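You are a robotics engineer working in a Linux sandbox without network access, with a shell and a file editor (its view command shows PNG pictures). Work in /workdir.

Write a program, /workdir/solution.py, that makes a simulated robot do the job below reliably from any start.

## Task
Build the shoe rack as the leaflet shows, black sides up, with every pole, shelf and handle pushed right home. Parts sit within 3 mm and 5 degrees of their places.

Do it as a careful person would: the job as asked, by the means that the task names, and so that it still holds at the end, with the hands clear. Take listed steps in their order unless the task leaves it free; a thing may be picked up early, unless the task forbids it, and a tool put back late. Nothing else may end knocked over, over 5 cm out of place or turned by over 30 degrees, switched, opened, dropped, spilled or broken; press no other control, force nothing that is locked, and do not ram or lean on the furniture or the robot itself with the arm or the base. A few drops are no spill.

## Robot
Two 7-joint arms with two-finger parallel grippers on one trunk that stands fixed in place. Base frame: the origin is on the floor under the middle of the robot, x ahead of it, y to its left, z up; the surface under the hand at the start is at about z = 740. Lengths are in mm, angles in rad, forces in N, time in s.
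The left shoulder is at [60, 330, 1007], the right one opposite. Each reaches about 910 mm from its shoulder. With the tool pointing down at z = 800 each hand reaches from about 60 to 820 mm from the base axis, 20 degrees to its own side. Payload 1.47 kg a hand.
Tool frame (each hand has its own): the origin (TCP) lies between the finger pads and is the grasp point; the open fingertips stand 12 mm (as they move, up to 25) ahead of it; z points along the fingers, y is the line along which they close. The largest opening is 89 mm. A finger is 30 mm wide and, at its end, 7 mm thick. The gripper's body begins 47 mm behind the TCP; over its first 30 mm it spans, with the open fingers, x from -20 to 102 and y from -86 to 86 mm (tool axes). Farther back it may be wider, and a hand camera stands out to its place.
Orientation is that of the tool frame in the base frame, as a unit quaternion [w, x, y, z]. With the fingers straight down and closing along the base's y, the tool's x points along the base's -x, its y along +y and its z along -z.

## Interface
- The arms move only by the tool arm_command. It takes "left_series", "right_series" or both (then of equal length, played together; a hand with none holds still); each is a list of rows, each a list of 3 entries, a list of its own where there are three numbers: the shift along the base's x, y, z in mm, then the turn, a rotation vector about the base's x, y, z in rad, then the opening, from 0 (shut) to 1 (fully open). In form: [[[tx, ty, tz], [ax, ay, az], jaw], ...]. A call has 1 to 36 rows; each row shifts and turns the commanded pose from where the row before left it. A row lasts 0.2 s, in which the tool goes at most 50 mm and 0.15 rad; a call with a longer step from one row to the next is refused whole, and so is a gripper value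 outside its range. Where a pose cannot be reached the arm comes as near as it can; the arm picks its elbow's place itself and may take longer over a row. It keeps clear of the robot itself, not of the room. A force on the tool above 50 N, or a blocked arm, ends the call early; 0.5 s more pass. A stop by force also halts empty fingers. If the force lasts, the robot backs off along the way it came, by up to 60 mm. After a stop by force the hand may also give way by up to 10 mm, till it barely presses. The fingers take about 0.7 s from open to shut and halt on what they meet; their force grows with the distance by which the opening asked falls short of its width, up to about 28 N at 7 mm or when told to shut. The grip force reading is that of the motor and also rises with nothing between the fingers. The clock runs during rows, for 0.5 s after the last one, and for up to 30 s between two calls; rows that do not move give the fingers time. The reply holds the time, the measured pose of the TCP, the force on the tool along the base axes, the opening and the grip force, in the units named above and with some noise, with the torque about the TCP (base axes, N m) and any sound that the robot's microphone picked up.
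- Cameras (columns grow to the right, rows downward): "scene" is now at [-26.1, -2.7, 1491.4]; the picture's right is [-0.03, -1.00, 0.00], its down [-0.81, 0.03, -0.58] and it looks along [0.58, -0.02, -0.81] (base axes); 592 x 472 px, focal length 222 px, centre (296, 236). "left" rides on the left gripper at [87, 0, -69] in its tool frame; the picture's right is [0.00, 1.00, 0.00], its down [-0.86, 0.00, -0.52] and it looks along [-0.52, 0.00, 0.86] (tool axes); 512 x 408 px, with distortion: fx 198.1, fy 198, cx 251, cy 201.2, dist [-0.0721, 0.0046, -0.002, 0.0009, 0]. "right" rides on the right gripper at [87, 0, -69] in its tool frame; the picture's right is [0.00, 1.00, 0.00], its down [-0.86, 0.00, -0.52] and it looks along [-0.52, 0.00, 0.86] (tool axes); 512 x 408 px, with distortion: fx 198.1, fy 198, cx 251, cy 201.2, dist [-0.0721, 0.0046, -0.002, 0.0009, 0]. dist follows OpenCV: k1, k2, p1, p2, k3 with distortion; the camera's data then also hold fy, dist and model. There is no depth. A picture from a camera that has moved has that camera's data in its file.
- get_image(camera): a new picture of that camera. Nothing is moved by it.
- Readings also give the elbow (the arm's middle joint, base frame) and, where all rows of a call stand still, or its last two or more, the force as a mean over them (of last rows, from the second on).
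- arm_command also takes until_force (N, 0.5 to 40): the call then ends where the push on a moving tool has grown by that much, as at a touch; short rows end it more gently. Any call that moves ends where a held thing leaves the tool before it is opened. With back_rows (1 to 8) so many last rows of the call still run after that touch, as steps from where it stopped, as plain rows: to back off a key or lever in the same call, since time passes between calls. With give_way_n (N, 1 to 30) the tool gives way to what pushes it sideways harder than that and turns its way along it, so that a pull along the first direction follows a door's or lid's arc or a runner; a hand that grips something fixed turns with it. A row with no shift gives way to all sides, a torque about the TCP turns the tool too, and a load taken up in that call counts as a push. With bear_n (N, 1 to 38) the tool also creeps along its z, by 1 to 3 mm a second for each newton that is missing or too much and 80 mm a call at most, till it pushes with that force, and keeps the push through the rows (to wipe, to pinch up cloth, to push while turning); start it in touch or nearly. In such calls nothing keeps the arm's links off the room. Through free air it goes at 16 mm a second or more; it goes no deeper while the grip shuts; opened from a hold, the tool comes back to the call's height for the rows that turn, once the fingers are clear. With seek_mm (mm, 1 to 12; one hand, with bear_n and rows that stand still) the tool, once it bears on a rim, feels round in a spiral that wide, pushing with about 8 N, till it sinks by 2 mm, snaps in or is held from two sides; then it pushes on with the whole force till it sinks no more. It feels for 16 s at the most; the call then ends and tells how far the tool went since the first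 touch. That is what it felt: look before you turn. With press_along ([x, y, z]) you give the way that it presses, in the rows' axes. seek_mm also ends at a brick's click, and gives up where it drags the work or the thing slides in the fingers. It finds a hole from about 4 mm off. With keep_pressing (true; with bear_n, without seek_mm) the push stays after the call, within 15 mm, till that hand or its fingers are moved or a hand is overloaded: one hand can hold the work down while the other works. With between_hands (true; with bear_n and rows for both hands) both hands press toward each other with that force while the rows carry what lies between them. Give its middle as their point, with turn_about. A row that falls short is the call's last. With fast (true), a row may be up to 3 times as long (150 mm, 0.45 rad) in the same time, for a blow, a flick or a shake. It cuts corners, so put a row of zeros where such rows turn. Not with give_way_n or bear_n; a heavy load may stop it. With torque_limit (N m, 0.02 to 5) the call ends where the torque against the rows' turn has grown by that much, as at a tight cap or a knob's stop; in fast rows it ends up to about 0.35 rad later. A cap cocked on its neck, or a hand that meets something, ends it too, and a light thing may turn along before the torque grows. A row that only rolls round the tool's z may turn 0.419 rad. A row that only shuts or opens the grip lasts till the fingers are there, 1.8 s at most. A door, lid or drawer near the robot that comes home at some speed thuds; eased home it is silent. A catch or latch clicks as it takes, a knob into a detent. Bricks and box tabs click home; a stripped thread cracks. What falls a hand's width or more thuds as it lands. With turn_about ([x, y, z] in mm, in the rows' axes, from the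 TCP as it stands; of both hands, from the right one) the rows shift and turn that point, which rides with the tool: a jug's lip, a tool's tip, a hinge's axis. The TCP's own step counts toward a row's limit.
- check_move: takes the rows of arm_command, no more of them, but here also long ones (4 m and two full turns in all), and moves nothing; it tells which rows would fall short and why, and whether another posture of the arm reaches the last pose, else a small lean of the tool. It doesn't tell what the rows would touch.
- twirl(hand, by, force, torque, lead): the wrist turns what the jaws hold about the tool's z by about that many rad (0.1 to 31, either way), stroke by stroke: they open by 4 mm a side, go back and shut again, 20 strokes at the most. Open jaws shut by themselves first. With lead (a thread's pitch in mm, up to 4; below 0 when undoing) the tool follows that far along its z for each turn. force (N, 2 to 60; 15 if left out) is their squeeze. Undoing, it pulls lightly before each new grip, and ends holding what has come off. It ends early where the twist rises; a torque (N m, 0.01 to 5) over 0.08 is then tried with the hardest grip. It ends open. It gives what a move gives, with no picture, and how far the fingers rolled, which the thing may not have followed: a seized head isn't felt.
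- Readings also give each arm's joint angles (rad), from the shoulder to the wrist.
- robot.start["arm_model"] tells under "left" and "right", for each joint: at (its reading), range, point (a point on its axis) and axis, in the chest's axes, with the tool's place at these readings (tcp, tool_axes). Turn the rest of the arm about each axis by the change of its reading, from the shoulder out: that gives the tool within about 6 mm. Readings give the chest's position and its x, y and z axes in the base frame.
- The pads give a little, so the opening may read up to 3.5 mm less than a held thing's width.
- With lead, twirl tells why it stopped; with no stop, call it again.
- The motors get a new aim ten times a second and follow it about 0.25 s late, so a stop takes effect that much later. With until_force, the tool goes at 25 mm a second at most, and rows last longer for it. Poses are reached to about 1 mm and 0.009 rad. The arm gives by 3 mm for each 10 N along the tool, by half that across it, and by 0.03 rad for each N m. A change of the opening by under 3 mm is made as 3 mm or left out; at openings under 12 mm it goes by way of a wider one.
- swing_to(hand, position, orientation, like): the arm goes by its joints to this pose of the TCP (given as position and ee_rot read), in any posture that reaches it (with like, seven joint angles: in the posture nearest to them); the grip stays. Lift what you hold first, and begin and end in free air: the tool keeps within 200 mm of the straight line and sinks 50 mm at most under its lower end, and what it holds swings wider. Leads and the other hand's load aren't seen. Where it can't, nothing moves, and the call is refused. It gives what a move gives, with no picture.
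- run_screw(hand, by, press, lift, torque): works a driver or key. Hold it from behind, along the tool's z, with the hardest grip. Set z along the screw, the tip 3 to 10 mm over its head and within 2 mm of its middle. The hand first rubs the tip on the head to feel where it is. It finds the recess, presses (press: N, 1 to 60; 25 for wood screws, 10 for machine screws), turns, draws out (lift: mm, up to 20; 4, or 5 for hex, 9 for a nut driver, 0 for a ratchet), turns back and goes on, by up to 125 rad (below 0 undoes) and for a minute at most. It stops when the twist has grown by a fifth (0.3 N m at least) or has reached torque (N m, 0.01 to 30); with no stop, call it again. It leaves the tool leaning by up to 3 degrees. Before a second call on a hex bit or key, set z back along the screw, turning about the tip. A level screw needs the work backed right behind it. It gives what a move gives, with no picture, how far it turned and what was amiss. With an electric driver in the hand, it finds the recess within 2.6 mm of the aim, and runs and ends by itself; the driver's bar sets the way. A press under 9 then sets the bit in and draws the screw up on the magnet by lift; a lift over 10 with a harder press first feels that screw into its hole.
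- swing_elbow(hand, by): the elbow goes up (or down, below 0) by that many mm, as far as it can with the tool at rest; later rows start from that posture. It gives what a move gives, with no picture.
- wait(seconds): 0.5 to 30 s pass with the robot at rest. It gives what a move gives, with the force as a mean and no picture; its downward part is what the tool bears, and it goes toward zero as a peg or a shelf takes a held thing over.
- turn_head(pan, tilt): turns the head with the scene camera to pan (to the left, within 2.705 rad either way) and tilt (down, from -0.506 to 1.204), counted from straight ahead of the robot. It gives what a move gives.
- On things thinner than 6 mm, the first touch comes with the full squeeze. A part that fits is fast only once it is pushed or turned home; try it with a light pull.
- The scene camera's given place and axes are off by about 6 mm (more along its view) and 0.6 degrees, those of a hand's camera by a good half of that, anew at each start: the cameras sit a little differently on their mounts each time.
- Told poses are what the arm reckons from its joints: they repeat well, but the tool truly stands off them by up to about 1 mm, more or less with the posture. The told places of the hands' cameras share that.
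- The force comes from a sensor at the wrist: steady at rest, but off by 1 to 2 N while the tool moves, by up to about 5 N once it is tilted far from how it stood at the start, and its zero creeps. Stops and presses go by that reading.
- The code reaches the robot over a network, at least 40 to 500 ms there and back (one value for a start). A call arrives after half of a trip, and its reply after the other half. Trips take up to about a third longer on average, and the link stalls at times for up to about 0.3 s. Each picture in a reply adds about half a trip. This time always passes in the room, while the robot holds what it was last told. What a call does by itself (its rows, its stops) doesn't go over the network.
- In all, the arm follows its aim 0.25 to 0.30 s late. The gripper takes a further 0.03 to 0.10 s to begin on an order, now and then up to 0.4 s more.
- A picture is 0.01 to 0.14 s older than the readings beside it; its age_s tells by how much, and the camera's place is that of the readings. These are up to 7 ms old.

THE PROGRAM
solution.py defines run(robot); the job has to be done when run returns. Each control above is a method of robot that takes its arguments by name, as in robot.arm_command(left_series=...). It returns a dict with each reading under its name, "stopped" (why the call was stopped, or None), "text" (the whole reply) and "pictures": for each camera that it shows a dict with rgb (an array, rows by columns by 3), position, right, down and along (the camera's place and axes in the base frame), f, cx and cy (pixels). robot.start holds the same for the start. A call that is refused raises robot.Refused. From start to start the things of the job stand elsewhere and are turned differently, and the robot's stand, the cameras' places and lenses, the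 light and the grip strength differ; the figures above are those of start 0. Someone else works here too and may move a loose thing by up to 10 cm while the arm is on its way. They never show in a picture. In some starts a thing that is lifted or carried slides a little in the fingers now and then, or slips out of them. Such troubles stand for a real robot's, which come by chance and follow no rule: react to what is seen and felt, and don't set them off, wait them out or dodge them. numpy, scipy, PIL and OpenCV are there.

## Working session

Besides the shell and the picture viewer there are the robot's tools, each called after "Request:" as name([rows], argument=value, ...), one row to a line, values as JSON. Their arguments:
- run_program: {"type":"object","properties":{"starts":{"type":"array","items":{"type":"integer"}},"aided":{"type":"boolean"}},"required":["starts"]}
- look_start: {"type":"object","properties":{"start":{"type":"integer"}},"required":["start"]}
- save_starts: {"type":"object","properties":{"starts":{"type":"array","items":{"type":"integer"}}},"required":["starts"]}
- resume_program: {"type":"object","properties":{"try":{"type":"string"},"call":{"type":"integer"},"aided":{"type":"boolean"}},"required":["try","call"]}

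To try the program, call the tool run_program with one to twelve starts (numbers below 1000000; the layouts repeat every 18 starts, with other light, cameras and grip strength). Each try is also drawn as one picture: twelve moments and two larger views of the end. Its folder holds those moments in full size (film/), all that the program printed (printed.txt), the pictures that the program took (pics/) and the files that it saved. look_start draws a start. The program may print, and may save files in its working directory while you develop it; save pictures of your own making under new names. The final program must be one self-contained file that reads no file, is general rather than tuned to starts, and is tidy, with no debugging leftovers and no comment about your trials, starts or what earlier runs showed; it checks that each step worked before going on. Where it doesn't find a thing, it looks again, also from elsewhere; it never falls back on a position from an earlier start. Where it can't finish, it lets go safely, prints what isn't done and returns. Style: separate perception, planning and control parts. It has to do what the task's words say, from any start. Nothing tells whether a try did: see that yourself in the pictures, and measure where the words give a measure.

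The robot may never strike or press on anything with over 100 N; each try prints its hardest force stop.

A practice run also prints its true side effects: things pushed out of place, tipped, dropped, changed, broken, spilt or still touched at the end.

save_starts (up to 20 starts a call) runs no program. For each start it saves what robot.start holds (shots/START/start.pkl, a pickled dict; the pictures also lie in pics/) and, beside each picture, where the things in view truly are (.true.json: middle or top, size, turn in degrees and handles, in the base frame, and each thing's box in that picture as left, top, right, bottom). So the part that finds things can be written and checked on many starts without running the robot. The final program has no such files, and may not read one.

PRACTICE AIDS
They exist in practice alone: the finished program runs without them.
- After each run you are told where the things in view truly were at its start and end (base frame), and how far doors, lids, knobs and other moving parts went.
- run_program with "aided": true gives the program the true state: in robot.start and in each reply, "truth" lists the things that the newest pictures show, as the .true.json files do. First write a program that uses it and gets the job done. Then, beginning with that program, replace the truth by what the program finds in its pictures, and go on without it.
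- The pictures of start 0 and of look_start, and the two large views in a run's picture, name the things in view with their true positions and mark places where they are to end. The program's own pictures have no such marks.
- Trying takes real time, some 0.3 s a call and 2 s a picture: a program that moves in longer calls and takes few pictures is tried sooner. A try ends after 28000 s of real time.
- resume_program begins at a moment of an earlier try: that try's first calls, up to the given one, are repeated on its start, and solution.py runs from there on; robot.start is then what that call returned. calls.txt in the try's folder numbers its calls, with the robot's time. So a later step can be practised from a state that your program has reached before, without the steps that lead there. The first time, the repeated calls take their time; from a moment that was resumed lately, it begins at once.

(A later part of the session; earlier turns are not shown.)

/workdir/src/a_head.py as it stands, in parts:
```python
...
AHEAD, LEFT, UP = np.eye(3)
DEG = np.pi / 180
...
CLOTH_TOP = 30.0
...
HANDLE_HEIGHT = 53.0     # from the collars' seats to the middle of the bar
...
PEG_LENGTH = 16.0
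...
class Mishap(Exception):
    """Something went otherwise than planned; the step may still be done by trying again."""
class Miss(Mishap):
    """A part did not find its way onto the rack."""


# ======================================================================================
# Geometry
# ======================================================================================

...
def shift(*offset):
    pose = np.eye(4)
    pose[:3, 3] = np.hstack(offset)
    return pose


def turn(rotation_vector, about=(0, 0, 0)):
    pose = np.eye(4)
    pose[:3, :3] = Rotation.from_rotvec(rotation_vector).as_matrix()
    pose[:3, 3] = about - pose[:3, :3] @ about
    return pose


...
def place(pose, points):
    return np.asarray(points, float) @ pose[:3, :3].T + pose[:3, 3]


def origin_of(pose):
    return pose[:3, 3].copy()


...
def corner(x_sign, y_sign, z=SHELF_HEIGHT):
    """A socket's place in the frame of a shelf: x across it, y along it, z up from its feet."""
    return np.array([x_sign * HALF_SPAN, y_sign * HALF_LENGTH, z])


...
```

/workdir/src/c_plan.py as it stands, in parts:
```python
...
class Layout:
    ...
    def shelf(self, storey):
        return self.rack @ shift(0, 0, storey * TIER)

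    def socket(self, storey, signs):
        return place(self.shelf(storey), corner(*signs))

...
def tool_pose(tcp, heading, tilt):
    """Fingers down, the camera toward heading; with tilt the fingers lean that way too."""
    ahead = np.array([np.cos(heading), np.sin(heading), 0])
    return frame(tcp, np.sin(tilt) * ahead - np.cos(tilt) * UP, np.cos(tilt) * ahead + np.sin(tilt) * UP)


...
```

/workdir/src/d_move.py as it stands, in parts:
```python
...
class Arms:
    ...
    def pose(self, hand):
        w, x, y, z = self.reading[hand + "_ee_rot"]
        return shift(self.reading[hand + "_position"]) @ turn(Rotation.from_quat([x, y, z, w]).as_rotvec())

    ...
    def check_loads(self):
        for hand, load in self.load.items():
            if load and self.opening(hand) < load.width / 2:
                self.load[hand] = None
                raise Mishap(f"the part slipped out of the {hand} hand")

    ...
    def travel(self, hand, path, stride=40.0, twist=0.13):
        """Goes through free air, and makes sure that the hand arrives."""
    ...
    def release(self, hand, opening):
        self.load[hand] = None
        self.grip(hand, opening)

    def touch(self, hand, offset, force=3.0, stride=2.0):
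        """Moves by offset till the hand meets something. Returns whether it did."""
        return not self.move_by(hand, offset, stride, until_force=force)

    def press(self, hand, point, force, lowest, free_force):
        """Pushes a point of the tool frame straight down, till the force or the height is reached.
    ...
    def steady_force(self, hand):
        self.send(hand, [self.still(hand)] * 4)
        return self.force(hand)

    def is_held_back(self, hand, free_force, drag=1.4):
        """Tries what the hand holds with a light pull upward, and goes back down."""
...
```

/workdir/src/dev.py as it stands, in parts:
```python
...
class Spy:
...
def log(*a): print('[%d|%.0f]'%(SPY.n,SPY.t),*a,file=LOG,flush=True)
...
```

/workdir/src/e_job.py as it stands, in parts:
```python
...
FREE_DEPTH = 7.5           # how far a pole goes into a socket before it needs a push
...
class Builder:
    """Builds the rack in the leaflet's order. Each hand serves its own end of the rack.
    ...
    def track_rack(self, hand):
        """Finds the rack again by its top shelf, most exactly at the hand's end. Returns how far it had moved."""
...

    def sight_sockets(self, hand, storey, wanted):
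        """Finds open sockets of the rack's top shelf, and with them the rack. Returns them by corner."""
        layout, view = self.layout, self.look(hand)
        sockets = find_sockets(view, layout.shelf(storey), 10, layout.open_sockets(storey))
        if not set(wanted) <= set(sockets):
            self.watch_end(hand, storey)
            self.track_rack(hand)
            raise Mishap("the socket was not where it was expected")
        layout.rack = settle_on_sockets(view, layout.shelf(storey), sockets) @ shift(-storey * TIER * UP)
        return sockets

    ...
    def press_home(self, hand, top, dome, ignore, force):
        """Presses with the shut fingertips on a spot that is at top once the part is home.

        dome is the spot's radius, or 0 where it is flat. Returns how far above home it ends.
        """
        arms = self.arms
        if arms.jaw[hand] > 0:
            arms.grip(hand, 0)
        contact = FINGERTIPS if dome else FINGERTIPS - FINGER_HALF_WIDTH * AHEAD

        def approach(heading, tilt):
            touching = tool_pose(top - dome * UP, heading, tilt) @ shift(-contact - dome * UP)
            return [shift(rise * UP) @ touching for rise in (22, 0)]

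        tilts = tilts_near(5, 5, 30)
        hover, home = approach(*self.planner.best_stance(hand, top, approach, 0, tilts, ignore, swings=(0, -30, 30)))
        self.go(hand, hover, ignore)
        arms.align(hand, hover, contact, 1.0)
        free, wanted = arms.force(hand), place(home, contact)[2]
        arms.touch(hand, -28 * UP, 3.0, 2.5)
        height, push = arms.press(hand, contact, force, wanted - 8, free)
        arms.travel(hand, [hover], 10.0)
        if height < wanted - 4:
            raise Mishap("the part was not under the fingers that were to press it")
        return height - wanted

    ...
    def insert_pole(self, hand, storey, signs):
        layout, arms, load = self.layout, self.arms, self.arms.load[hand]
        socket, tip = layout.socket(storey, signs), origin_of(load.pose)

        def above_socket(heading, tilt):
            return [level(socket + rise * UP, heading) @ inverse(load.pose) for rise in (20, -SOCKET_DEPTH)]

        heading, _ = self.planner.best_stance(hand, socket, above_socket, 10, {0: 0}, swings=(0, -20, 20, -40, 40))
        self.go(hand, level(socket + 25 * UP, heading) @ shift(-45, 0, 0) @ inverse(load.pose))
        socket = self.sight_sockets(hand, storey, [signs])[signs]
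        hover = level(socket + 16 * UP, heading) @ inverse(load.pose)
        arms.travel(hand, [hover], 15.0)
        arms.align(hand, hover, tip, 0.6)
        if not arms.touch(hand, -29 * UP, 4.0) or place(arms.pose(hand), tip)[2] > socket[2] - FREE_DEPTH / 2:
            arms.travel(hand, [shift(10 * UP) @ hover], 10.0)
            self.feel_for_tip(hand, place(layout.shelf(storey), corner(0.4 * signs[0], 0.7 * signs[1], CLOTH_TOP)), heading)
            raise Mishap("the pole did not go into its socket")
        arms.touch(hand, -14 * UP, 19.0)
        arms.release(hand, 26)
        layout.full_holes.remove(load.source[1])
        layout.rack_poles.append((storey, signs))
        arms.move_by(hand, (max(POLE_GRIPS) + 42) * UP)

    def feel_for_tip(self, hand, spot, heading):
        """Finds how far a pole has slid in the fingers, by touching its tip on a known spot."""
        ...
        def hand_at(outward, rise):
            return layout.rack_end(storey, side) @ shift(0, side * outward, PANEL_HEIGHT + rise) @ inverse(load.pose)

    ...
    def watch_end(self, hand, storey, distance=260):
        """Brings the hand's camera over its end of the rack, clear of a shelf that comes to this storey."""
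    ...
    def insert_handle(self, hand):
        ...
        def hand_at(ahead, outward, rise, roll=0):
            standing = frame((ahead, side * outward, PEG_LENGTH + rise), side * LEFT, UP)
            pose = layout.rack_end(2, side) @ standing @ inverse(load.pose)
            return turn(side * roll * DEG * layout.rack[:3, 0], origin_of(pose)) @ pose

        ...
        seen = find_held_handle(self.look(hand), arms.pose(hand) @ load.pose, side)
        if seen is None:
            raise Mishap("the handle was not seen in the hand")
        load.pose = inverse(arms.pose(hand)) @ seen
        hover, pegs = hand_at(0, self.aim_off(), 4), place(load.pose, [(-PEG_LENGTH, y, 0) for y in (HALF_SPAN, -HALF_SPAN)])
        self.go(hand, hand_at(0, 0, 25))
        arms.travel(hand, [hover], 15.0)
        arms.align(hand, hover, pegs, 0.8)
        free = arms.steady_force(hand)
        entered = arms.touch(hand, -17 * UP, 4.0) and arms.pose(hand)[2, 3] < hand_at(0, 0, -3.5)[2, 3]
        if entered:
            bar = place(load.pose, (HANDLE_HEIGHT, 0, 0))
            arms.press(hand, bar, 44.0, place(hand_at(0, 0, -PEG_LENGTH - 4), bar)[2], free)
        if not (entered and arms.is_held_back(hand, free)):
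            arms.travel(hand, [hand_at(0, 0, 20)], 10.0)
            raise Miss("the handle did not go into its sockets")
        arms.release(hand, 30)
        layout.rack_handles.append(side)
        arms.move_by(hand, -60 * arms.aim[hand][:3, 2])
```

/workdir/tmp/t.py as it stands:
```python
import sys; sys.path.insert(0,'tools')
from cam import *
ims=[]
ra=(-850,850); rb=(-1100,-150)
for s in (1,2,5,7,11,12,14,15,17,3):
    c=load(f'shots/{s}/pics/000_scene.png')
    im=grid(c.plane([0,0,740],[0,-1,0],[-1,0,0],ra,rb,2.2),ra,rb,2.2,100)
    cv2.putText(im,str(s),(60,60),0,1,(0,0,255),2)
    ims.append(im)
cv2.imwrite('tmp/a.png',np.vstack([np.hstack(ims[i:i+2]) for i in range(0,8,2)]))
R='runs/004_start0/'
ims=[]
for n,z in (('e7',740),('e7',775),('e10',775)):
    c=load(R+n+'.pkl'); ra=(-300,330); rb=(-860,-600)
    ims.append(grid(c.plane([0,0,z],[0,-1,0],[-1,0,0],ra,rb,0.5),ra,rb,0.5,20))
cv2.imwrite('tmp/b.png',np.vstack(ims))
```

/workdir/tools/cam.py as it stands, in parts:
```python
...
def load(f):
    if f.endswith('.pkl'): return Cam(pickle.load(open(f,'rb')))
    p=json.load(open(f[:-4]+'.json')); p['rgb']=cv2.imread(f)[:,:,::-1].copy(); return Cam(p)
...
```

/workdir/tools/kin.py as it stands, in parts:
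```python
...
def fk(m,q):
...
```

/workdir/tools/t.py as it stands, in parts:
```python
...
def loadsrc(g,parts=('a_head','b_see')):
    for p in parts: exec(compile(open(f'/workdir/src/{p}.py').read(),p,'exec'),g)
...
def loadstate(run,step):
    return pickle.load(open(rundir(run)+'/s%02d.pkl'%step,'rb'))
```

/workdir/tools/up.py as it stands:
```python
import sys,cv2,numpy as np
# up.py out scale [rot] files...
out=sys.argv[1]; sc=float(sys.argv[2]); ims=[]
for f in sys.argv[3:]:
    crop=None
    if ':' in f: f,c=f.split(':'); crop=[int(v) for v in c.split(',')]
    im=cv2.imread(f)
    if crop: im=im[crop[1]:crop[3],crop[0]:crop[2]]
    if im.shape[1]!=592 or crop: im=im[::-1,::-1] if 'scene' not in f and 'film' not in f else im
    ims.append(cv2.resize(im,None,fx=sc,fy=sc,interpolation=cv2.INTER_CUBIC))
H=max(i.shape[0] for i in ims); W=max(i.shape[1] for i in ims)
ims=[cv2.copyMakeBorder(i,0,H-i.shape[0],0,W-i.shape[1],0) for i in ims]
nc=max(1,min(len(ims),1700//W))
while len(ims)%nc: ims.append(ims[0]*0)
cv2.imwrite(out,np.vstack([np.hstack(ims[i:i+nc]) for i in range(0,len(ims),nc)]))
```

```bash
cd /workdir; python3 - <<'E'
import glob,pickle,re
for f in sorted(glob.glob('runs/046_start60/v06[0-9][0-9].pkl')):
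    m=pickle.load(open(f,'rb'))
    print(f[-9:],m['name'],[(t['name'][-5:],t['centre'],t['yaw']) for t in m['truth'] or [] if t['name'].endswith('shelf')])
E
grep -a -h ' press ' runs/04[256]_start*/log.txt | grep -a 'o1[0-9]\.' | sed -E 's/.*press +-> \(([0-9.]+), ([0-9.]+)\).*F\[([^]]*)\].* o([0-9.]+).*/\1 \2 | \3 | \4/' | sort -k8 | awk '{print}' | head -80
```

```text
v0602.pkl left [('shelf', [483.0, -13.0, 763.0], -91.0), ('shelf', [483.0, -13.0, 934.0], -91.0), ('shelf', [482.0, -13.0, 1105.0], 89.0)]
v0606.pkl left [('shelf', [483.0, -13.0, 763.0], -91.0), ('shelf', [483.0, -13.0, 934.0], -91.0), ('shelf', [482.0, -13.0, 1105.0], 89.0)]
v0665.pkl right [('shelf', [473.0, -49.0, 763.0], -87.0), ('shelf', [472.0, -49.0, 934.0], -87.0), ('shelf', [472.0, -49.0, 1105.0], 93.0)]
v0667.pkl right [('shelf', [473.0, -49.0, 763.0], -87.0), ('shelf', [472.0, -49.0, 934.0], -87.0), ('shelf', [472.0, -49.0, 1105.0], 93.0)]
v0679.pkl right [('shelf', [473.0, -49.0, 763.0], -87.0), ('shelf', [472.0, -49.0, 934.0], -87.0), ('shelf', [472.0, -49.0, 1105.0], 93.0)]
v0681.pkl right [('shelf', [473.0, -49.0, 763.0], -87.0), ('shelf', [472.0, -49.0, 934.0], -87.0), ('shelf', [472.0, -49.0, 1105.0], 93.0)]
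v0683.pkl right [('shelf', [473.0, -49.0, 763.0], -87.0), ('shelf', [472.0, -49.0, 934.0], -87.0), ('shelf', [472.0, -49.0, 1105.0], 93.0)]
v0687.pkl right [('shelf', [473.0, -49.0, 763.0], -87.0), ('shelf', [472.0, -49.0, 934.0], -87.0), ('shelf', [472.0, -49.0, 1105.0], 93.0)]
1176.432 38.500 | -1.   3.2  9.6 | 13.1
1176.860 41.600 | 0.5 2.4 3.7 | 14.4
1177.177 43.500 |  1.3 -1.6  5.1 | 14.7
1177.205 38.600 |  0.8 -2.   2.3 | 14.7
1177.455 44.200 | -1.4  0.3  2.8 | 14.7
1177.523 43.300 | -2.2  1.7  3.3 | 14.7
1177.572 41.500 | -0.8 -0.2  2.  | 14.7
1177.710 42.500 | 2.8 2.2 3.2 | 14.7
1177.794 42.600 | -0.1 -0.7  4.3 | 14.7
1177.979 41.200 | -3.5  2.4  5.1 | 14.7
1178.032 43.900 | -0.6 -0.6 -1.3 | 14.7
1178.188 41.800 |  0.5 -2.4  4.2 | 14.7
1178.221 42.900 | -0.2  0.2  2.7 | 14.7
1178.434 41.200 |  0.2 -1.3  4.3 | 14.7
1178.509 42.500 | -0.1 -0.1  1.  | 14.7
1178.596 42.500 | -0.4  0.9  3.9 | 14.7
1179.105 42.400 | -3.1 -3.9  2.2 | 14.7
1179.497 42.000 | -0.1  0.8  1.9 | 14.7
1176.652 39.500 | -2.8  3.2  3.8 | 14.8
1177.189 42.200 | -0.1  0.1  2.6 | 14.8
1177.253 40.500 |  0.5 -0.2  5.2 | 14.8
1177.273 39.300 | -0.2  0.3  2.6 | 14.8
1177.281 28.200 | -2.7  2.3 -1.2 | 14.8
1177.350 42.900 | -3.8  0.3  2.9 | 14.8
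1177.665 4.300 | -3.6 -0.1  5.3 | 14.8
1177.668 41.200 | -0.9 -0.9  0.8 | 14.8
1177.719 41.600 | 1.6 0.  2.4 | 14.8
1177.864 43.800 | -0.8 -0.1  4.2 | 14.8
1177.873 41.800 | 0.3 0.3 1.4 | 14.8
1177.967 41.800 | -0.1  0.2  4.2 | 14.8
1178.029 43.700 |  1.1 -0.3  3.3 | 14.8
1178.050 42.200 |  1.6 -3.5  3.4 | 14.8
1178.058 41.300 | -0.4  0.2  4.1 | 14.8
1178.065 42.700 | -1.1 -0.7  2.2 | 14.8
1178.079 41.300 | -0.1  0.6  1.9 | 14.8
1178.089 41.200 | 0.5 0.2 2.8 | 14.8
1178.090 43.000 | -1.1  0.9  1.7 | 14.8
1178.145 41.700 | 0.1 0.  3.4 | 14.8
1178.212 41.300 | 1.9 1.9 4.8 | 14.8
1178.375 41.200 | -1.2 -0.4  3.7 | 14.8
1178.445 41.200 | -0.6 -0.4  1.4 | 14.8
1178.574 41.200 | -2.   1.1  3.6 | 14.8
1178.747 41.800 | -0.8 -1.6  3.6 | 14.8
1178.805 42.000 | -0.2  0.1  2.6 | 14.8
1178.859 42.400 | 1.3 0.4 0.4 | 14.8
1178.945 43.300 |  1.  -0.1  0.8 | 14.8
1178.950 41.100 | -0.7 -1.2  2.8 | 14.8
1179.328 42.600 | -0.5 -2.8  1.4 | 14.8
1179.344 41.500 |  0.7 -0.1  0.5 | 14.8
1179.981 41.800 | -0.1  1.3  0.5 | 14.8
1180.376 41.200 | -0.5  0.3  2.  | 14.8
1177.337 44.100 | 0.9 3.8 4.7 | 14.9
1177.893 42.800 | -0.5  1.4  3.5 | 14.9
1178.499 41.800 |  0.  -0.1  1.6 | 14.9
1178.574 41.300 | 0.8 0.9 3.5 | 14.9
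1178.616 41.200 | 0.7 0.8 2.3 | 14.9
1179.927 43.100 | 4.2 0.5 2.1 | 14.9
1177.428 42.900 | 0.8 0.6 1.7 | 15.0
1177.790 43.000 |  0.4 -0.8  2.6 | 15.0
1179.602 42.800 | -0.3  0.7  1.8 | 15.3
```

```bash
cd /workdir; grep -a '^\[65[5-9]\|^\[66[0-4]' runs/046_start60/log.txt | cut -c1-200; cat tools/kin.py; ls runs/046_start60/film; sed -n '655,666p' runs/046_start60/calls.txt; cat runs/046_start60/printed.txt | tail -5
```

```text
[655|969] press  -> (1185.630, 35.600) left at <434.0 185.8 1211.8 y-20.89 z(0.084 -0.030 -0.996)> F[-0.1 -0.3  3. ] T[0.02, -0.03, -0.01] o0.0 j3 -2.42 j7 -0.22 sw-23
[656|970] travel  -> None left at <434.9 187.6 1232.8 y-20.89 z(0.084 -0.032 -0.996)> F[-0.4 -0.2 -0.3] T[0.03, -0.06, 0.0] o0.0 j3 -2.40 j7 -0.20 sw-21
[656|970] press_home  -> -0.370 
[656|970] ===== 18 right handle
[656|970] route [(435, 186, 1273), (300, 426, 1273), (300, 426, 1180)] gap 18 stretch 590
[657|972] travel  -> None left at <367.0 306.4 1273.0 y0.36 z(0.046 -0.012 -0.999)> F[-0.4 -0.4 -0.3] T[0.05, -0.05, 0.0] o0.0 j3 -2.69 j7 -0.18 sw-27
[658|974] travel  -> None left at <299.9 426.6 1179.6 y21.68 z(-0.002 -0.002 -1.000)> F[-0.2 -0.6  0.1] T[0.07, -0.03, 0.0] o0.0 j3 -2.83 j7 -0.30 sw-29
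[659|979] swing_to  -> None left at <299.8 425.9 1179.8 y22.15 z(0.000 -0.000 -1.000)> F[-0.3 -0.4 -0.2] T[0.05, -0.05, 0.0] o0.0 j3 -0.01 j7 0.01 sw1
[660|980] grip  -> 26.000 right at <299.3 -454.7 1180.1 y-27.54 z(0.001 -0.004 -1.000)> F[-0.2  0.8  0.4] T[-0.15, -0.06, 0.02] o26.0 j3 -0.19 j7 0.16 sw15
[660|980] route [(276, -153, 892)] gap 30 stretch 463
[661|982] travel  -> None right at <287.1 -304.0 1035.9 y-60.64 z(0.163 -0.099 -0.982)> F[-0.8  0.6  1.2] T[-0.1, -0.12, 0.0] o26.0 j3 0.29 j7 0.96 sw-35
[662|984]   >> right hand out of reach, approached as far as the arm can: row 1
[662|984] raise_elbow  -> None right at <287.4 -304.1 1035.8 y-60.74 z(0.162 -0.101 -0.982)> F[-0.8  0.4  0.9] T[-0.09, -0.11, 0.02] o26.0 j3 0.04 j7 1.27 sw-5
[663|985] travel  -> None right at <275.2 -153.4 892.0 y-95.74 z(0.243 -0.271 -0.932)> F[-0.6 -0.3  1.6] T[0.08, -0.06, 0.06] o26.0 j3 0.86 j7 2.29 sw-37
[664|987]   >> right hand out of reach, approached as far as the arm can: row 1
[664|987] raise_elbow  -> None right at <275.5 -153.4 892.1 y-95.63 z(0.243 -0.268 -0.932)> F[-0.7  0.1  2. ] T[0.03, -0.05, 0.02] o26.0 j3 0.16 j7 2.75 sw-5
import numpy as np
from scipy.spatial.transform import Rotation as Rot
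def fk(m,q):
    R=np.eye(3); t=np.zeros(3); ax=[];pt=[]
    for a,p,at,qq in zip(m['axis'],m['point'],m['at'],q):
        a=np.array(a)/np.linalg.norm(a); p=np.array(p)
        ax.append(R@a); pt.append(R@p+t)
        r=Rot.from_rotvec(a*(qq-at)).as_matrix()
        t=R@(p-r@p)+t; R=R@r
    tcp=R@np.array(m['tcp'])+t
    J=np.array([np.r_[np.cross(a,tcp-p),a] for a,p in zip(ax,pt)]).T
    return tcp+[0,0,1007],R@np.array(m['tool_axes']).T,J,np.array(pt)+[0,0,1007]
00_0s.png
01_29s.png
02_78s.png
03_122s.png
04_169s.png
05_268s.png
06_369s.png
07_565s.png
08_661s.png
09_775s.png
10_954s.png
11_1091s.png
655 968.8 s arm_command
656 970.0 s arm_command
657 972.0 s arm_command
658 974.2 s arm_command
659 978.7 s swing_to
660 980.3 s arm_command
661 982.3 s arm_command
662 983.5 s swing_elbow
663 985.3 s arm_command
664 986.8 s swing_elbow
665 986.9 s get_image
666 988.5 s arm_command
(step 18 call 681) right handle: the socket was not where it was expected
NOT DONE []
calls 740 clock 1090.8 cpu 23
```

```bash
cd /workdir; cat > tmp/sw.py <<'E'
import sys; sys.path.insert(0,'tools')
from t import *
from kin import fk
from scipy.optimize import least_squares
G=globals(); loadsrc(G,('a_head','b_see','c_plan'))
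np.set_printoptions(precision=2,suppress=True,linewidth=200)
s=loadstate('46.60',18); m=s['start']['arm_model']['left']; q0=np.array(s['reading']['left_joint angles']); print(q0)
goal=tool_pose(np.array([299.9,426.6,1179.6]),21.7*DEG,0)
def ik(q0,j3):
    def f(q):
        p,R,_,_=fk(m,q); return np.r_[p-goal[:3,3],100*Rotation.from_matrix(R@goal[:3,:3].T).as_rotvec(),100*(q[2]-j3)]
    r=least_squares(f,q0); return r.x,r.cost
qa,c=ik(q0,-2.83); print(qa,c); qb,c=ik(np.array([-0.38,-0.5,0,1.9,0,1.7,0]),0); print(qb,c)
for t in np.linspace(0,1,11):
    p,R,_,pt=fk(m,qa+(qb-qa)*t); print('%.1f'%t,p.round(0),R[:,2],'elbow',pt[3].round(0),'wrist',pt[5].round(0))
E
python3 tmp/sw.py
```

```text
[ 2.51  0.3  -2.4   1.49  0.23  1.78 -0.2 ]
[ 2.17  0.7  -2.83  1.98  0.21  1.84 -0.3 ] 9.166517524757876e-26
[-0.38 -0.64  0.    1.98  0.    1.8  -0.  ] 2.2993540267149177e-26
0.0 [ 300.  427. 1180.] [ 0.  0. -1.] elbow [ -11.  196. 1263.] wrist [ 241.  379. 1426.]
0.1 [ 325.  444. 1122.] [-0.22 -0.03 -0.98] elbow [  47.  207. 1278.] wrist [ 322.  402. 1377.]
0.2 [ 335.  459. 1067.] [-0.38 -0.11 -0.92] elbow [  92.  235. 1287.] wrist [ 376.  438. 1321.]
0.3 [ 338.  466. 1023.] [-0.48 -0.21 -0.85] elbow [ 119.  273. 1293.] wrist [ 405.  475. 1272.]
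0.4 [338. 465. 997.] [-0.51 -0.3  -0.81] elbow [ 124.  314. 1297.] wrist [ 414.  504. 1241.]
0.5 [340. 461. 992.] [-0.49 -0.37 -0.79] elbow [ 111.  350. 1300.] wrist [ 409.  523. 1233.]
0.6 [ 342.  457. 1009.] [-0.43 -0.41 -0.81] elbow [  81.  373. 1301.] wrist [ 390.  534. 1251.]
0.7 [ 340.  456. 1044.] [-0.33 -0.4  -0.86] elbow [  42.  380. 1300.] wrist [ 358.  532. 1290.]
0.8 [ 332.  453. 1090.] [-0.21 -0.33 -0.92] elbow [  -2.  366. 1296.] wrist [ 315.  512. 1341.]
0.9 [ 317.  445. 1138.] [-0.09 -0.2  -0.98] elbow [ -39.  332. 1288.] wrist [ 267.  468. 1391.]
1.0 [ 300.  427. 1180.] [ 0.  0. -1.] elbow [ -64.  280. 1273.] wrist [ 229.  398. 1426.]
```

```bash
cd /workdir; cat tools/mk.py; cat > tmp/x_watch.py <<'E'
_ga=Spy.__getattr__
def ga(s,name):
    g=_ga(s,name)
    def h(**kw):
        r=g(**kw)
        if name!='get_image' and s.n<668:
            t=s.r.get_image(camera='scene')['truth']
            print(s.n,name,[(x['centre'],x['yaw']) for x in t if x['name'].endswith('shelf')][-1:])
        return r
    return h
Spy.__getattr__=ga
E
python3 tools/mk.py resume=46.60:18 extra=tmp/x_watch.py
```

```text
#!/usr/bin/env python3
"""mk.py final | mk.py [resume=RUN:STEP] [stop=N] [truth=pole,shelf]"""
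import sys,pickle,glob,types
src=''.join(open(f'/workdir/src/{p}.py').read() for p in ('a_head','b_see','c_plan','d_move','e_job','f_run'))
if 'final' not in sys.argv:
    o=dict(a.split('=') for a in sys.argv[1:]); res=None
    if 'resume' in o:
        r,s=o['resume'].split(':'); r=r.split('.'); d=glob.glob('/workdir/runs/%03d_start%s'%(int(r[0]),r[1] if len(r)>1 else '*'))[0]; res='%s/s%02d.pkl'%(d,int(s))
        print('try',d.split('/')[-1],'call',pickle.load(open(res,'rb'))['n'])
    src+='\nRESUME=%r\nSTOP=%s\nTRUTH=%r\n'%(res,o.get('stop','None'),o.get('truth','').split(',') if 'truth' in o else None)+open('/workdir/src/dev.py').read()
    if 'extra' in o: src+=open(o['extra']).read()
open('/workdir/solution.py','w').write(src)
compile(src,'solution.py','exec')
try 046_start60 call 656
```

Request:
resume_program(try="046_start60", call=656, aided=true)

```text
start 60: the program ran to its end; ended at 1086 s after 88 calls; force stops 0; side effects: none; picture: runs/047_start60/film.png
truly, at the start (base frame, mm): cloth shelf middle [480.0, -13.0, 763.0], turned -92.0 degrees; cloth shelf middle [468.0, 462.0, 763.0], turned -2.0 degrees; cloth shelf middle [446.0, -478.0, 763.0], turned 1.0 degrees; steel pole middle [699.0, 145.0, 825.0], turned -92.0 degrees; steel pole middle [700.0, 95.0, 825.0], turned -92.0 degrees; steel pole middle [697.0, 48.0, 825.0], turned -92.0 degrees; steel pole middle [695.0, -3.0, 825.0], turned -92.0 degrees; sleeved panel middle [519.0, 245.0, 812.0], turned -86.0 degrees; sleeved panel middle [505.0, -272.0, 812.0], turned -86.0 degrees; steel pole middle [694.0, -53.0, 825.0], turned -92.0 degrees; steel pole middle [695.0, -101.0, 825.0], turned -92.0 degrees; steel pole middle [695.0, -155.0, 825.0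], turned -92.0 degrees; steel pole middle [693.0, -203.0, 825.0], turned -92.0 degrees; sleeved panel middle [516.0, 294.0, 812.0], turned -86.0 degrees; sleeved panel middle [509.0, -322.0, 812.0], turned -86.0 degrees; rack handle middle [297.0, 164.0, 748.0], turned 0.0 degrees
truly, at the end (base frame, mm): cloth shelf middle [483.0, -13.0, 763.0], turned -91.0 degrees; cloth shelf middle [482.0, -13.0, 934.0], turned -91.0 degrees; cloth shelf middle [482.0, -13.0, 1105.0], turned 89.0 degrees; steel pole middle [589.0, 187.0, 1020.0], turned -91.0 degrees; steel pole middle [386.0, 192.0, 1020.0], turned -45.0 degrees; steel pole middle [589.0, 187.0, 849.0], turned -33.0 degrees; steel pole middle [386.0, 192.0, 848.0], turned -58.0 degrees; sleeved panel middle [488.0, 190.0, 846.0], turned -92.0 degrees; sleeved panel middle [478.0, -215.0, 846.0], turned -91.0 degrees; steel pole middle [579.0, -218.0, 848.0], turned -148.0 degrees; steel pole middle [375.0, -213.0, 1019.0], turned -138.0 degrees; steel pole middle [578.0, -218.0, 1019.0], turned -91.0 degrees; sleeved panel middle [487.0, 189.0, 1017.0], turned -92.0 degrees; sleeved panel middle [477.0, -215.0, 1017.0], turned -91.0 degrees; rack handle middle [487.0, 189.0, 1152.0], turned 89.0 degrees; rack handle middle [477.0, -216.0, 1151.0], turned -91.0 degrees
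657 arm_command [([482.0, -12.0, 1105.0], 89.0)]
658 arm_command [([482.0, -12.0, 1105.0], 89.0)]
659 swing_to [([482.0, -12.0, 1105.0], 89.0)]
660 arm_command [([482.0, -12.0, 1105.0], 89.0)]
661 arm_command [([482.0, -12.0, 1105.0], 89.0)]
662 swing_elbow [([482.0, -12.0, 1105.0], 89.0)]
663 arm_command [([482.0, -12.0, 1105.0], 89.0)]
664 swing_elbow [([482.0, -12.0, 1105.0], 89.0)]
666 arm_command [([482.0, -12.0, 1105.0], 89.0)]
NOT DONE []
calls 735 clock 1085.9 cpu 2
```

```bash
cd /workdir; python3 - <<'E'
import glob,pickle,re
for f in sorted(glob.glob('runs/046_start53/v06[0-9][0-9].pkl'))[:5]:
    m=pickle.load(open(f,'rb'))
    print(f[-9:],m['name'],[t for t in m['truth'] or [] if t['name'].endswith('handle')][:1])
E
ls runs/046_start53 | grep -v '^v\|^s' ; ls runs/046_start53/film; python3 tools/up.py tmp/o.png 2 runs/046_start53/film/11_*.png runs/046_start53/v0603.png
```

```text
v0600.pkl left [{'name': 'rack handle', 'centre': [444.0, 183.0, 1210.0], 'size': [17.0, 220.0, 78.0], 'yaw': -152.0, 'tilt': 102, 'foot_top_z': [1144.0, 1276.0]}]
v0603.pkl left [{'name': 'rack handle', 'centre': [449.0, 7.0, 1192.0], 'size': [17.0, 220.0, 78.0], 'yaw': 90.0, 'tilt': 50, 'foot_top_z': [1160.0, 1223.0]}]
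v0631.pkl left [{'name': 'rack handle', 'centre': [530.0, 81.0, 1158.0], 'size': [17.0, 220.0, 78.0], 'yaw': 90.0, 'tilt': 2, 'foot_top_z': [1118.0, 1197.0]}]
v0633.pkl left [{'name': 'rack handle', 'centre': [530.0, 81.0, 1158.0], 'size': [17.0, 220.0, 78.0], 'yaw': 90.0, 'tilt': 2, 'foot_top_z': [1118.0, 1197.0]}]
v0642.pkl left [{'name': 'rack handle', 'centre': [530.0, 81.0, 1158.0], 'size': [17.0, 220.0, 78.0], 'yaw': 90.0, 'tilt': 2, 'foot_top_z': [1118.0, 1197.0]}]
calls.txt
film
film.png
log.txt
pics
printed.txt
00_0s.png
01_42s.png
02_81s.png
03_133s.png
04_192s.png
05_299s.png
06_413s.png
07_602s.png
08_704s.png
09_872s.png
10_1021s.png
11_1224s.png
```

View /workdir/runs/046_start53/film.png

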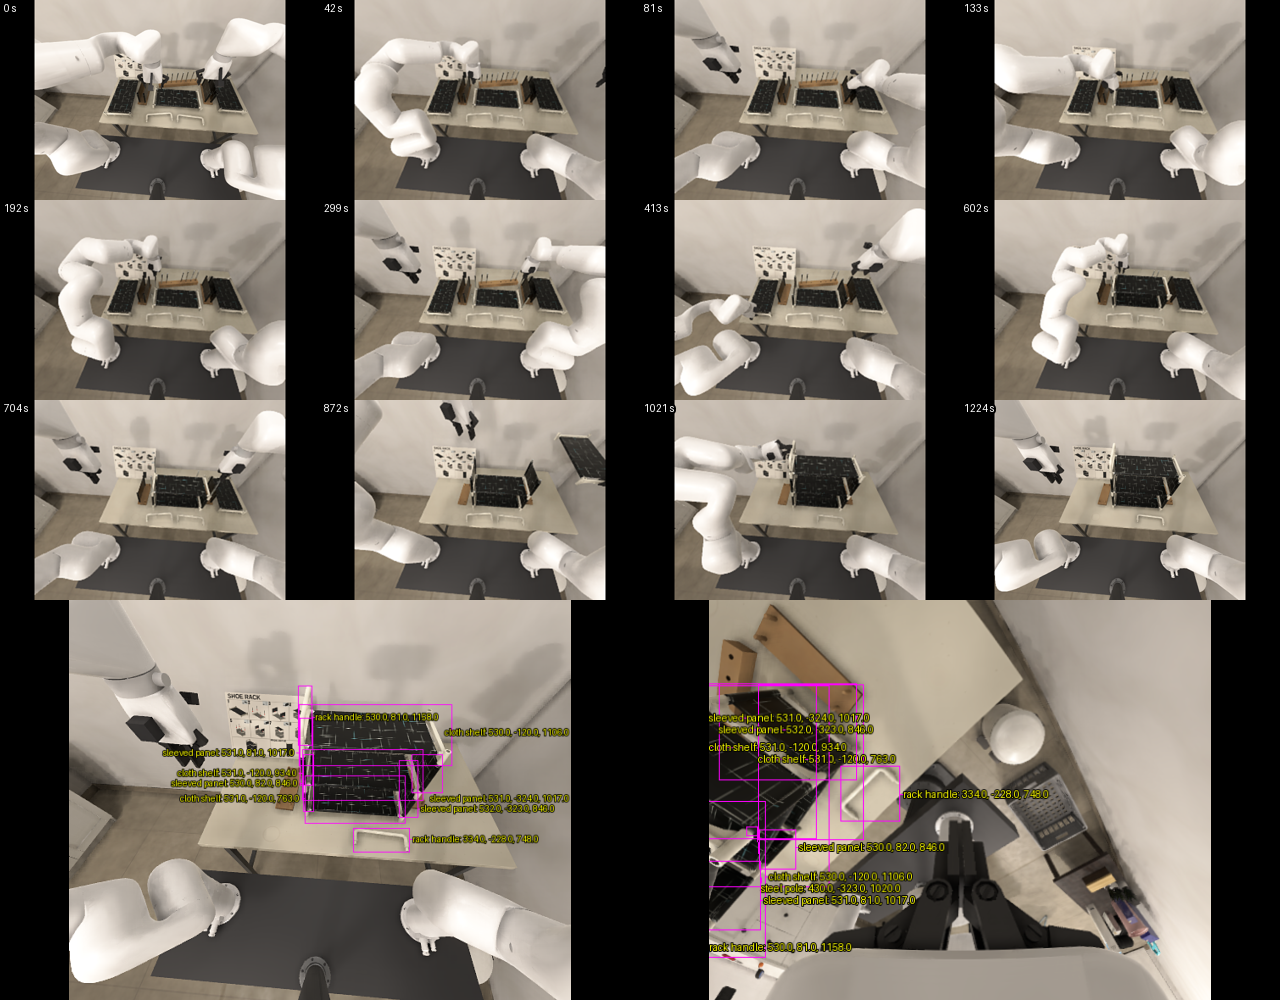

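```bash
cd /workdir; python3 - <<'E'
def rep(a,b,n=1):
    global s
    assert s.count(a)==n,(a,s.count(a)); s=s.replace(a,b)
p='src/a_head.py'; s=open(p).read()
rep('''    """A part did not find its way onto the rack."""
''','''    """A part did not find its way onto the rack."""


class Slip(Mishap):
    """A part has left the hand."""
''')
open(p,'w').write(s)
p='src/d_move.py'; s=open(p).read()
rep('raise Mishap(f"the part slipped','raise Slip(f"the part slipped')
open(p,'w').write(s)
p='src/e_job.py'; s=open(p).read()
rep('''        if not set(wanted) <= set(sockets):
            self.watch_end(hand, storey)
            self.track_rack(hand)
''','''        if not set(wanted) <= set(sockets):
            self.sight_rack(hand)
''')
rep('''    def sight_sockets(self''','''    def sight_rack(self, hand):
        self.watch_end(hand, self.layout.top_level)
        self.track_rack(hand)

    def sight_sockets(self''')
rep('''        if height < wanted - 4:
''','''        if height < wanted - 4:
            self.sight_rack(hand)
''')
rep('''        if not arms.touch(hand, -29 * UP, 4.0) or place(arms.pose(hand), tip)[2] > socket[2] - FREE_DEPTH / 2:
            arms.travel(hand, [shift(10 * UP) @ hover], 10.0)
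            self.feel_for_tip(hand, place(layout.shelf(storey), corner(0.4 * signs[0], 0.7 * signs[1], CLOTH_TOP)), heading)
            raise Mishap("the pole did not go into its socket")
        arms.touch(hand, -14 * UP, 19.0)
        arms.release(hand, 26)
''','''        entered = True
        with contextlib.suppress(Slip):     # a pole that slips here lands in its socket, as pressing will show
            entered = arms.touch(hand, -29 * UP, 4.0) and place(arms.pose(hand), tip)[2] < socket[2] - FREE_DEPTH / 2
            if entered:
                arms.touch(hand, -14 * UP, 19.0)
        if not entered:
            arms.travel(hand, [shift(10 * UP) @ hover], 10.0)
            self.feel_for_tip(hand, place(layout.shelf(storey), corner(0.4 * signs[0], 0.7 * signs[1], CLOTH_TOP)), heading)
            raise Mishap("the pole did not go into its socket")
        arms.release(hand, 26)
''')
rep('''        free = arms.steady_force(hand)
        entered = arms.touch(hand, -17 * UP, 4.0) and arms.pose(hand)[2, 3] < hand_at(0, 0, -3.5)[2, 3]
        if entered:
            bar = place(load.pose, (HANDLE_HEIGHT, 0, 0))
            arms.press(hand, bar, 44.0, place(hand_at(0, 0, -PEG_LENGTH - 4), bar)[2], free)
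        if not (entered and arms.is_held_back(hand, free)):
''','''        free, entered = arms.steady_force(hand), True
        with contextlib.suppress(Slip):     # a handle that slips here stays in its sockets, as pressing will show
            entered = arms.touch(hand, -17 * UP, 4.0) and arms.pose(hand)[2, 3] < hand_at(0, 0, -3.5)[2, 3]
            if entered:
                bar = place(load.pose, (HANDLE_HEIGHT, 0, 0))
                arms.press(hand, bar, 44.0, place(hand_at(0, 0, -PEG_LENGTH - 4), bar)[2], free)
                entered = arms.is_held_back(hand, free)
        if not entered:
''')
open(p,'w').write(s)
E
python3 tools/mk.py resume=46.53:17; grep -n "def watch_end" -A12 src/e_job.py
```

```text
try 046_start53 call 576
412:    def watch_end(self, hand, storey, distance=260):
413-        """Brings the hand's camera over its end of the rack, clear of a shelf that comes to this storey."""
414-        target = place(self.layout.rack_end(storey, SIDE[hand]), (0, -SIDE[hand] * 30, 25))
415-
416-        def pose_for(heading, tilt):
417-            return [viewing_pose(target, heading, tilt, distance, 14 * DEG)]
418-
419-        tilts = tilts_near(20, 20, 50)
420-        self.go(hand, pose_for(*self.planner.best_stance(hand, target, pose_for, 60, tilts, swings=(0, -20, 20)))[0])
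421-        if not self.arms.load[hand]:
422-            self.arms.grip(hand, 60)
423-
424-    def end_is_on_poles(self, hand, storey, guess):
```

```bash
cd /workdir; cat > tmp/x_press.py <<'E'
_ph=Builder.press_home; _done=set(); _rng=np.random.default_rng(int(time.time()))
def ph(s,hand,top,dome,ignore,force):
    key=str(ignore)
    if key not in _done and (ignore[0][0]!='pole' or _rng.random()<0.4):
        a=_rng.uniform(0,2*np.pi); r=_rng.uniform(25,90)
        D=shift(r*np.cos(a),r*np.sin(a),0)@turn(_rng.uniform(-5,5)*DEG*UP,origin_of(s.layout.rack))
        s.layout.rack=D@s.layout.rack; top=place(D,top); log('FAKE SHIFT',r*np.cos(a),r*np.sin(a)); print('[fake shift %.0f %.0f]'%(r*np.cos(a),r*np.sin(a)),end=' ')
    _done.add(key)
    return _ph(s,hand,top,dome,ignore,force)
Builder.press_home=ph
E
python3 tools/mk.py extra=tmp/x_press.py
```

```text
(no output)
```

Request:
run_program(starts=[53,55,58,61], aided=true)

```text
start 53: the program ran to its end; ended at 1442 s after 879 calls; force stops 0; side effects: none; picture: runs/048_start53/film.png
truly, at the start (base frame, mm): cloth shelf middle [530.0, -120.0, 763.0], turned -90.0 degrees; cloth shelf middle [529.0, 360.0, 763.0], turned 1.0 degrees; cloth shelf middle [632.0, -586.0, 763.0], turned -1.0 degrees; steel pole middle [686.0, 28.0, 825.0], turned -79.0 degrees; steel pole middle [699.0, -21.0, 825.0], turned -79.0 degrees; steel pole middle [705.0, -68.0, 825.0], turned -79.0 degrees; steel pole middle [715.0, -118.0, 825.0], turned -79.0 degrees; sleeved panel middle [569.0, 153.0, 812.0], turned -94.0 degrees; sleeved panel middle [624.0, -386.0, 812.0], turned -92.0 degrees; steel pole middle [725.0, -167.0, 825.0], turned -79.0 degrees; steel pole middle [737.0, -214.0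, 825.0], turned -79.0 degrees; steel pole middle [749.0, -266.0, 825.0], turned -79.0 degrees; steel pole middle [758.0, -313.0, 825.0], turned -79.0 degrees; sleeved panel middle [572.0, 203.0, 812.0], turned -94.0 degrees; sleeved panel middle [622.0, -436.0, 812.0], turned -92.0 degrees; rack handle middle [337.0, 23.0, 748.0], turned 9.0 degrees
truly, at the end (base frame, mm): cloth shelf middle [529.0, -113.0, 763.0], turned -87.0 degrees; cloth shelf middle [528.0, -113.0, 934.0], turned -87.0 degrees; cloth shelf middle [528.0, -113.0, 1105.0], turned 92.0 degrees; sleeved panel middle [519.0, 89.0, 846.0], turned -87.0 degrees; sleeved panel middle [537.0, -316.0, 846.0], turned -87.0 degrees; steel pole middle [436.0, -320.0, 1019.0], turned -66.0 degrees; sleeved panel middle [519.0, 89.0, 1017.0], turned -87.0 degrees; sleeved panel middle [538.0, -314.0, 1017.0], turned -87.0 degrees; rack handle middle [519.0, 89.0, 1152.0], turned 92.0 degrees; rack handle middle [537.0, -315.0, 1151.0], turned -88.0 degrees
[fake shift -34 58] (step 3 call 87) front left pole on shelf 1: the part was not under the fingers that were to press it
[fake shift 30 -13] (step 4 call 127) rear left pole on shelf 1: the part was not under the fingers that were to press it
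[fake shift -41 -29] (step 6 call 204) rear right pole on shelf 1: the part was not under the fingers that were to press it
[fake shift -19 -20] (step 9 call 310) shelf 2: the part was not under the fingers that were to press it
[fake shift 22 -55] (step 12 call 459) front right pole on shelf 2: the part was not under the fingers that were to press it
[fake shift 28 -14] (step 16 call 617) shelf 3: the part was not under the fingers that were to press it
[fake shift 18 59] (step 17 call 722) left handle: the part was not under the fingers that were to press it
(step 17 call 737) left handle: the part was not under the fingers that were to press it
(step 17 call 758) left handle: the part was not under the fingers that were to press it
[fake shift 24 54] (step 18 call 848) right handle: the part was not under the fingers that were to press it
NOT DONE []
calls 879 clock 1442.3 cpu 27

start 55: the program ran to its end; ended at 1653 s after 877 calls; force stops 0; side effects: none; picture: runs/048_start55/film.png
truly, at the start (base frame, mm): cloth shelf middle [529.0, -8.0, 763.0], turned -88.0 degrees; cloth shelf middle [494.0, 447.0, 763.0], turned 0.0 degrees; cloth shelf middle [534.0, -512.0, 763.0], turned 0.0 degrees; steel pole middle [695.0, 181.0, 825.0], turned -92.0 degrees; steel pole middle [696.0, 131.0, 825.0], turned -92.0 degrees; steel pole middle [692.0, 83.0, 825.0], turned -92.0 degrees; steel pole middle [690.0, 33.0, 825.0], turned -92.0 degrees; sleeved panel middle [543.0, 250.0, 812.0], turned -90.0 degrees; sleeved panel middle [654.0, -283.0, 812.0], turned -83.0 degrees; steel pole middle [689.0, -17.0, 825.0], turned -92.0 degrees; steel pole middle [690.0, -65.0, 825.0], turned -92.0 degrees; steel pole middle [689.0, -119.0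, 825.0], turned -92.0 degrees; steel pole middle [687.0, -167.0, 825.0], turned -92.0 degrees; sleeved panel middle [543.0, 300.0, 812.0], turned -90.0 degrees; sleeved panel middle [660.0, -333.0, 812.0], turned -83.0 degrees; rack handle middle [346.0, 129.0, 748.0], turned 3.0 degrees
truly, at the end (base frame, mm): cloth shelf middle [533.0, -1.0, 763.0], turned -87.0 degrees; cloth shelf middle [533.0, -1.0, 934.0], turned -88.0 degrees; cloth shelf middle [532.0, -1.0, 1105.0], turned 92.0 degrees; sleeved panel middle [523.0, 201.0, 846.0], turned -87.0 degrees; sleeved panel middle [541.0, -204.0, 846.0], turned -87.0 degrees; steel pole middle [643.0, -199.0, 848.0], turned -152.0 degrees; steel pole middle [440.0, -208.0, 1019.0], turned -79.0 degrees; sleeved panel middle [524.0, 201.0, 1017.0], turned -87.0 degrees; sleeved panel middle [542.0, -203.0, 1017.0], turned -87.0 degrees; rack handle middle [524.0, 201.0, 1152.0], turned 92.0 degrees; rack handle middle [541.0, -203.0, 1151.0], turned -88.0 degrees
[fake shift -34 58] (step 3 call 90) front left pole on shelf 1: the part was not under the fingers that were to press it
[fake shift 30 -13] (step 4 call 135) rear left pole on shelf 1: the part was not under the fingers that were to press it
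[fake shift -41 -29] (step 6 call 219) rear right pole on shelf 1: the part was not under the fingers that were to press it
[fake shift -19 -20] (step 9 call 335) shelf 2: the part was not under the fingers that were to press it
[fake shift 22 -55] (step 12 call 483) front right pole on shelf 2: the part was not under the fingers that were to press it
[fake shift 28 -14] (step 16 call 634) shelf 3: the part was not under the fingers that were to press it
[fake shift 18 59] (step 17 call 734) left handle: the part was not under the fingers that were to press it
(step 17 call 746) left handle: the part was not under the fingers that were to press it
(step 17 call 757) left handle: the part was not under the fingers that were to press it
[fake shift 24 54] (step 18 call 842) right handle: the part was not under the fingers that were to press it
NOT DONE []
calls 877 clock 1652.9 cpu 27

start 58: the program ran to its end; ended at 1304 s after 886 calls; force stops 0; side effects: none; picture: runs/048_start58/film.png
truly, at the start (base frame, mm): cloth shelf middle [484.0, -45.0, 763.0], turned -90.0 degrees; cloth shelf middle [479.0, 466.0, 763.0], turned 1.0 degrees; cloth shelf middle [490.0, -511.0, 763.0], turned 0.0 degrees; steel pole middle [683.0, 124.0, 825.0], turned -93.0 degrees; steel pole middle [683.0, 73.0, 825.0], turned -92.0 degrees; steel pole middle [678.0, 26.0, 825.0], turned -92.0 degrees; steel pole middle [676.0, -25.0, 825.0], turned -92.0 degrees; sleeved panel middle [494.0, 240.0, 812.0], turned -98.0 degrees; sleeved panel middle [458.0, -301.0, 812.0], turned -91.0 degrees; steel pole middle [674.0, -75.0, 825.0], turned -92.0 degrees; steel pole middle [675.0, -123.0, 825.0], turned -92.0 degrees; steel pole middle [674.0,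 -177.0, 825.0], turned -93.0 degrees; steel pole middle [672.0, -225.0, 825.0], turned -92.0 degrees; sleeved panel middle [501.0, 290.0, 812.0], turned -98.0 degrees; sleeved panel middle [457.0, -351.0, 812.0], turned -91.0 degrees; rack handle middle [294.0, 97.0, 748.0], turned -4.0 degrees
truly, at the end (base frame, mm): cloth shelf middle [487.0, -44.0, 763.0], turned -90.0 degrees; cloth shelf middle [487.0, -44.0, 934.0], turned -90.0 degrees; cloth shelf middle [486.0, -44.0, 1105.0], turned 90.0 degrees; sleeved panel middle [488.0, 159.0, 846.0], turned -90.0 degrees; sleeved panel middle [486.0, -247.0, 846.0], turned -90.0 degrees; steel pole middle [384.0, -246.0, 1019.0], turned -123.0 degrees; sleeved panel middle [488.0, 158.0, 1017.0], turned -90.0 degrees; sleeved panel middle [486.0, -247.0, 1017.0], turned -90.0 degrees; rack handle middle [488.0, 158.0, 1152.0], turned 90.0 degrees; rack handle middle [485.0, -247.0, 1151.0], turned -90.0 degrees
[fake shift 12 81] (step 3 call 87) front left pole on shelf 1: the part was not under the fingers that were to press it
[fake shift 23 -45] (step 6 call 206) rear right pole on shelf 1: the part was not under the fingers that were to press it
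(step 8 call 253) left panel on shelf 1: the part slipped out of the left hand
[fake shift -59 -25] (step 9 call 321) shelf 2: the part was not under the fingers that were to press it
[fake shift 33 -50] (step 12 call 468) front right pole on shelf 2: the part was not under the fingers that were to press it
[fake shift -7 62] (step 16 call 586) shelf 3: the part was not under the fingers that were to press it
[fake shift 17 70] (step 17 call 690) left handle: the part was not under the fingers that were to press it
(step 17 call 700) left handle: the part was not under the fingers that were to press it
(step 17 call 722) left handle: the part was not under the fingers that were to press it
[fake shift -18 -43] (step 18 call 818) right handle: the part was not under the fingers that were to press it
(step 18 call 842) right handle: the part was not under the fingers that were to press it
(step 18 call 855) right handle: the part was not under the fingers that were to press it
NOT DONE []
calls 886 clock 1304.2 cpu 27

start 61: the program ran to its end; ended at 1581 s after 891 calls; force stops 0; side effects: none; picture: runs/048_start61/film.png
truly, at the start (base frame, mm): cloth shelf middle [477.0, -14.0, 763.0], turned -93.0 degrees; cloth shelf middle [475.0, 455.0, 763.0], turned 0.0 degrees; cloth shelf middle [486.0, -493.0, 763.0], turned 0.0 degrees; steel pole middle [647.0, 117.0, 825.0], turned -71.0 degrees; steel pole middle [665.0, 70.0, 825.0], turned -71.0 degrees; steel pole middle [678.0, 25.0, 825.0], turned -71.0 degrees; steel pole middle [695.0, -23.0, 825.0], turned -71.0 degrees; sleeved panel middle [500.0, 247.0, 812.0], turned -85.0 degrees; sleeved panel middle [507.0, -289.0, 812.0], turned -85.0 degrees; steel pole middle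 [711.0, -70.0, 825.0], turned -71.0 degrees; steel pole middle [729.0, -115.0, 825.0], turned -71.0 degrees; steel pole middle [748.0, -166.0, 825.0], turned -71.0 degrees; steel pole middle [763.0, -211.0, 825.0], turned -71.0 degrees; sleeved panel middle [496.0, 296.0, 812.0], turned -85.0 degrees; sleeved panel middle [512.0, -339.0, 812.0], turned -85.0 degrees; rack handle middle [267.0, 124.0, 748.0], turned 0.0 degrees
truly, at the end (base frame, mm): cloth shelf middle [483.0, 12.0, 763.0], turned -92.0 degrees; cloth shelf middle [483.0, 12.0, 934.0], turned -92.0 degrees; cloth shelf middle [482.0, 12.0, 1106.0], turned 88.0 degrees; sleeved panel middle [491.0, 216.0, 846.0], turned -92.0 degrees; sleeved panel middle [475.0, -191.0, 846.0], turned -92.0 degrees; steel pole middle [373.0, -186.0, 1019.0], turned -48.0 degrees; sleeved panel middle [492.0, 215.0, 1017.0], turned -92.0 degrees; sleeved panel middle [475.0, -190.0, 1017.0], turned -92.0 degrees; rack handle middle [491.0, 214.0, 1153.0], turned 88.0 degrees; rack handle middle [412.0, -356.0, 753.0], turned -143.0 degrees
[fake shift 12 81] (step 3 call 89) front left pole on shelf 1: the part was not under the fingers that were to press it
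[fake shift 23 -45] (step 6 call 195) rear right pole on shelf 1: the part was not under the fingers that were to press it
(step 7 call 218) right panel on shelf 1: the part slipped out of the right hand
[fake shift -59 -25] (step 9 call 306) shelf 2: the part was not under the fingers that were to press it
[fake shift 33 -50] (step 12 call 453) front right pole on shelf 2: the part was not under the fingers that were to press it
[fake shift -7 62] (step 16 call 585) shelf 3: the part was not under the fingers that were to press it
(step 17 call 668) left handle: the handle did not go into its sockets
(step 17 call 686) left handle: the handle did not go into its sockets
(step 17 call 704) left handle: the handle did not go into its sockets
[fake shift 17 70] (step 17 call 744) left handle: the part was not under the fingers that were to press it
(step 17 call 754) left handle: the part was not under the fingers that were to press it
(step 17 call 773) left handle: the part was not under the fingers that were to press it
(step 18 call 853) right handle: the handle did not go into its sockets
(step 18 call 860) right handle: the rack was not found
(step 18 call 864) right handle: the rack was not found
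(step 18 call 868) right handle: the rack was not found
(step 18 call 869) right handle: the part slipped out of the right hand
(step 18 call 877) right handle: the handle was not found
(step 18 call 887) right handle: the handle was not found
NOT DONE ['right handle']
calls 891 clock 1580.6 cpu 55
```

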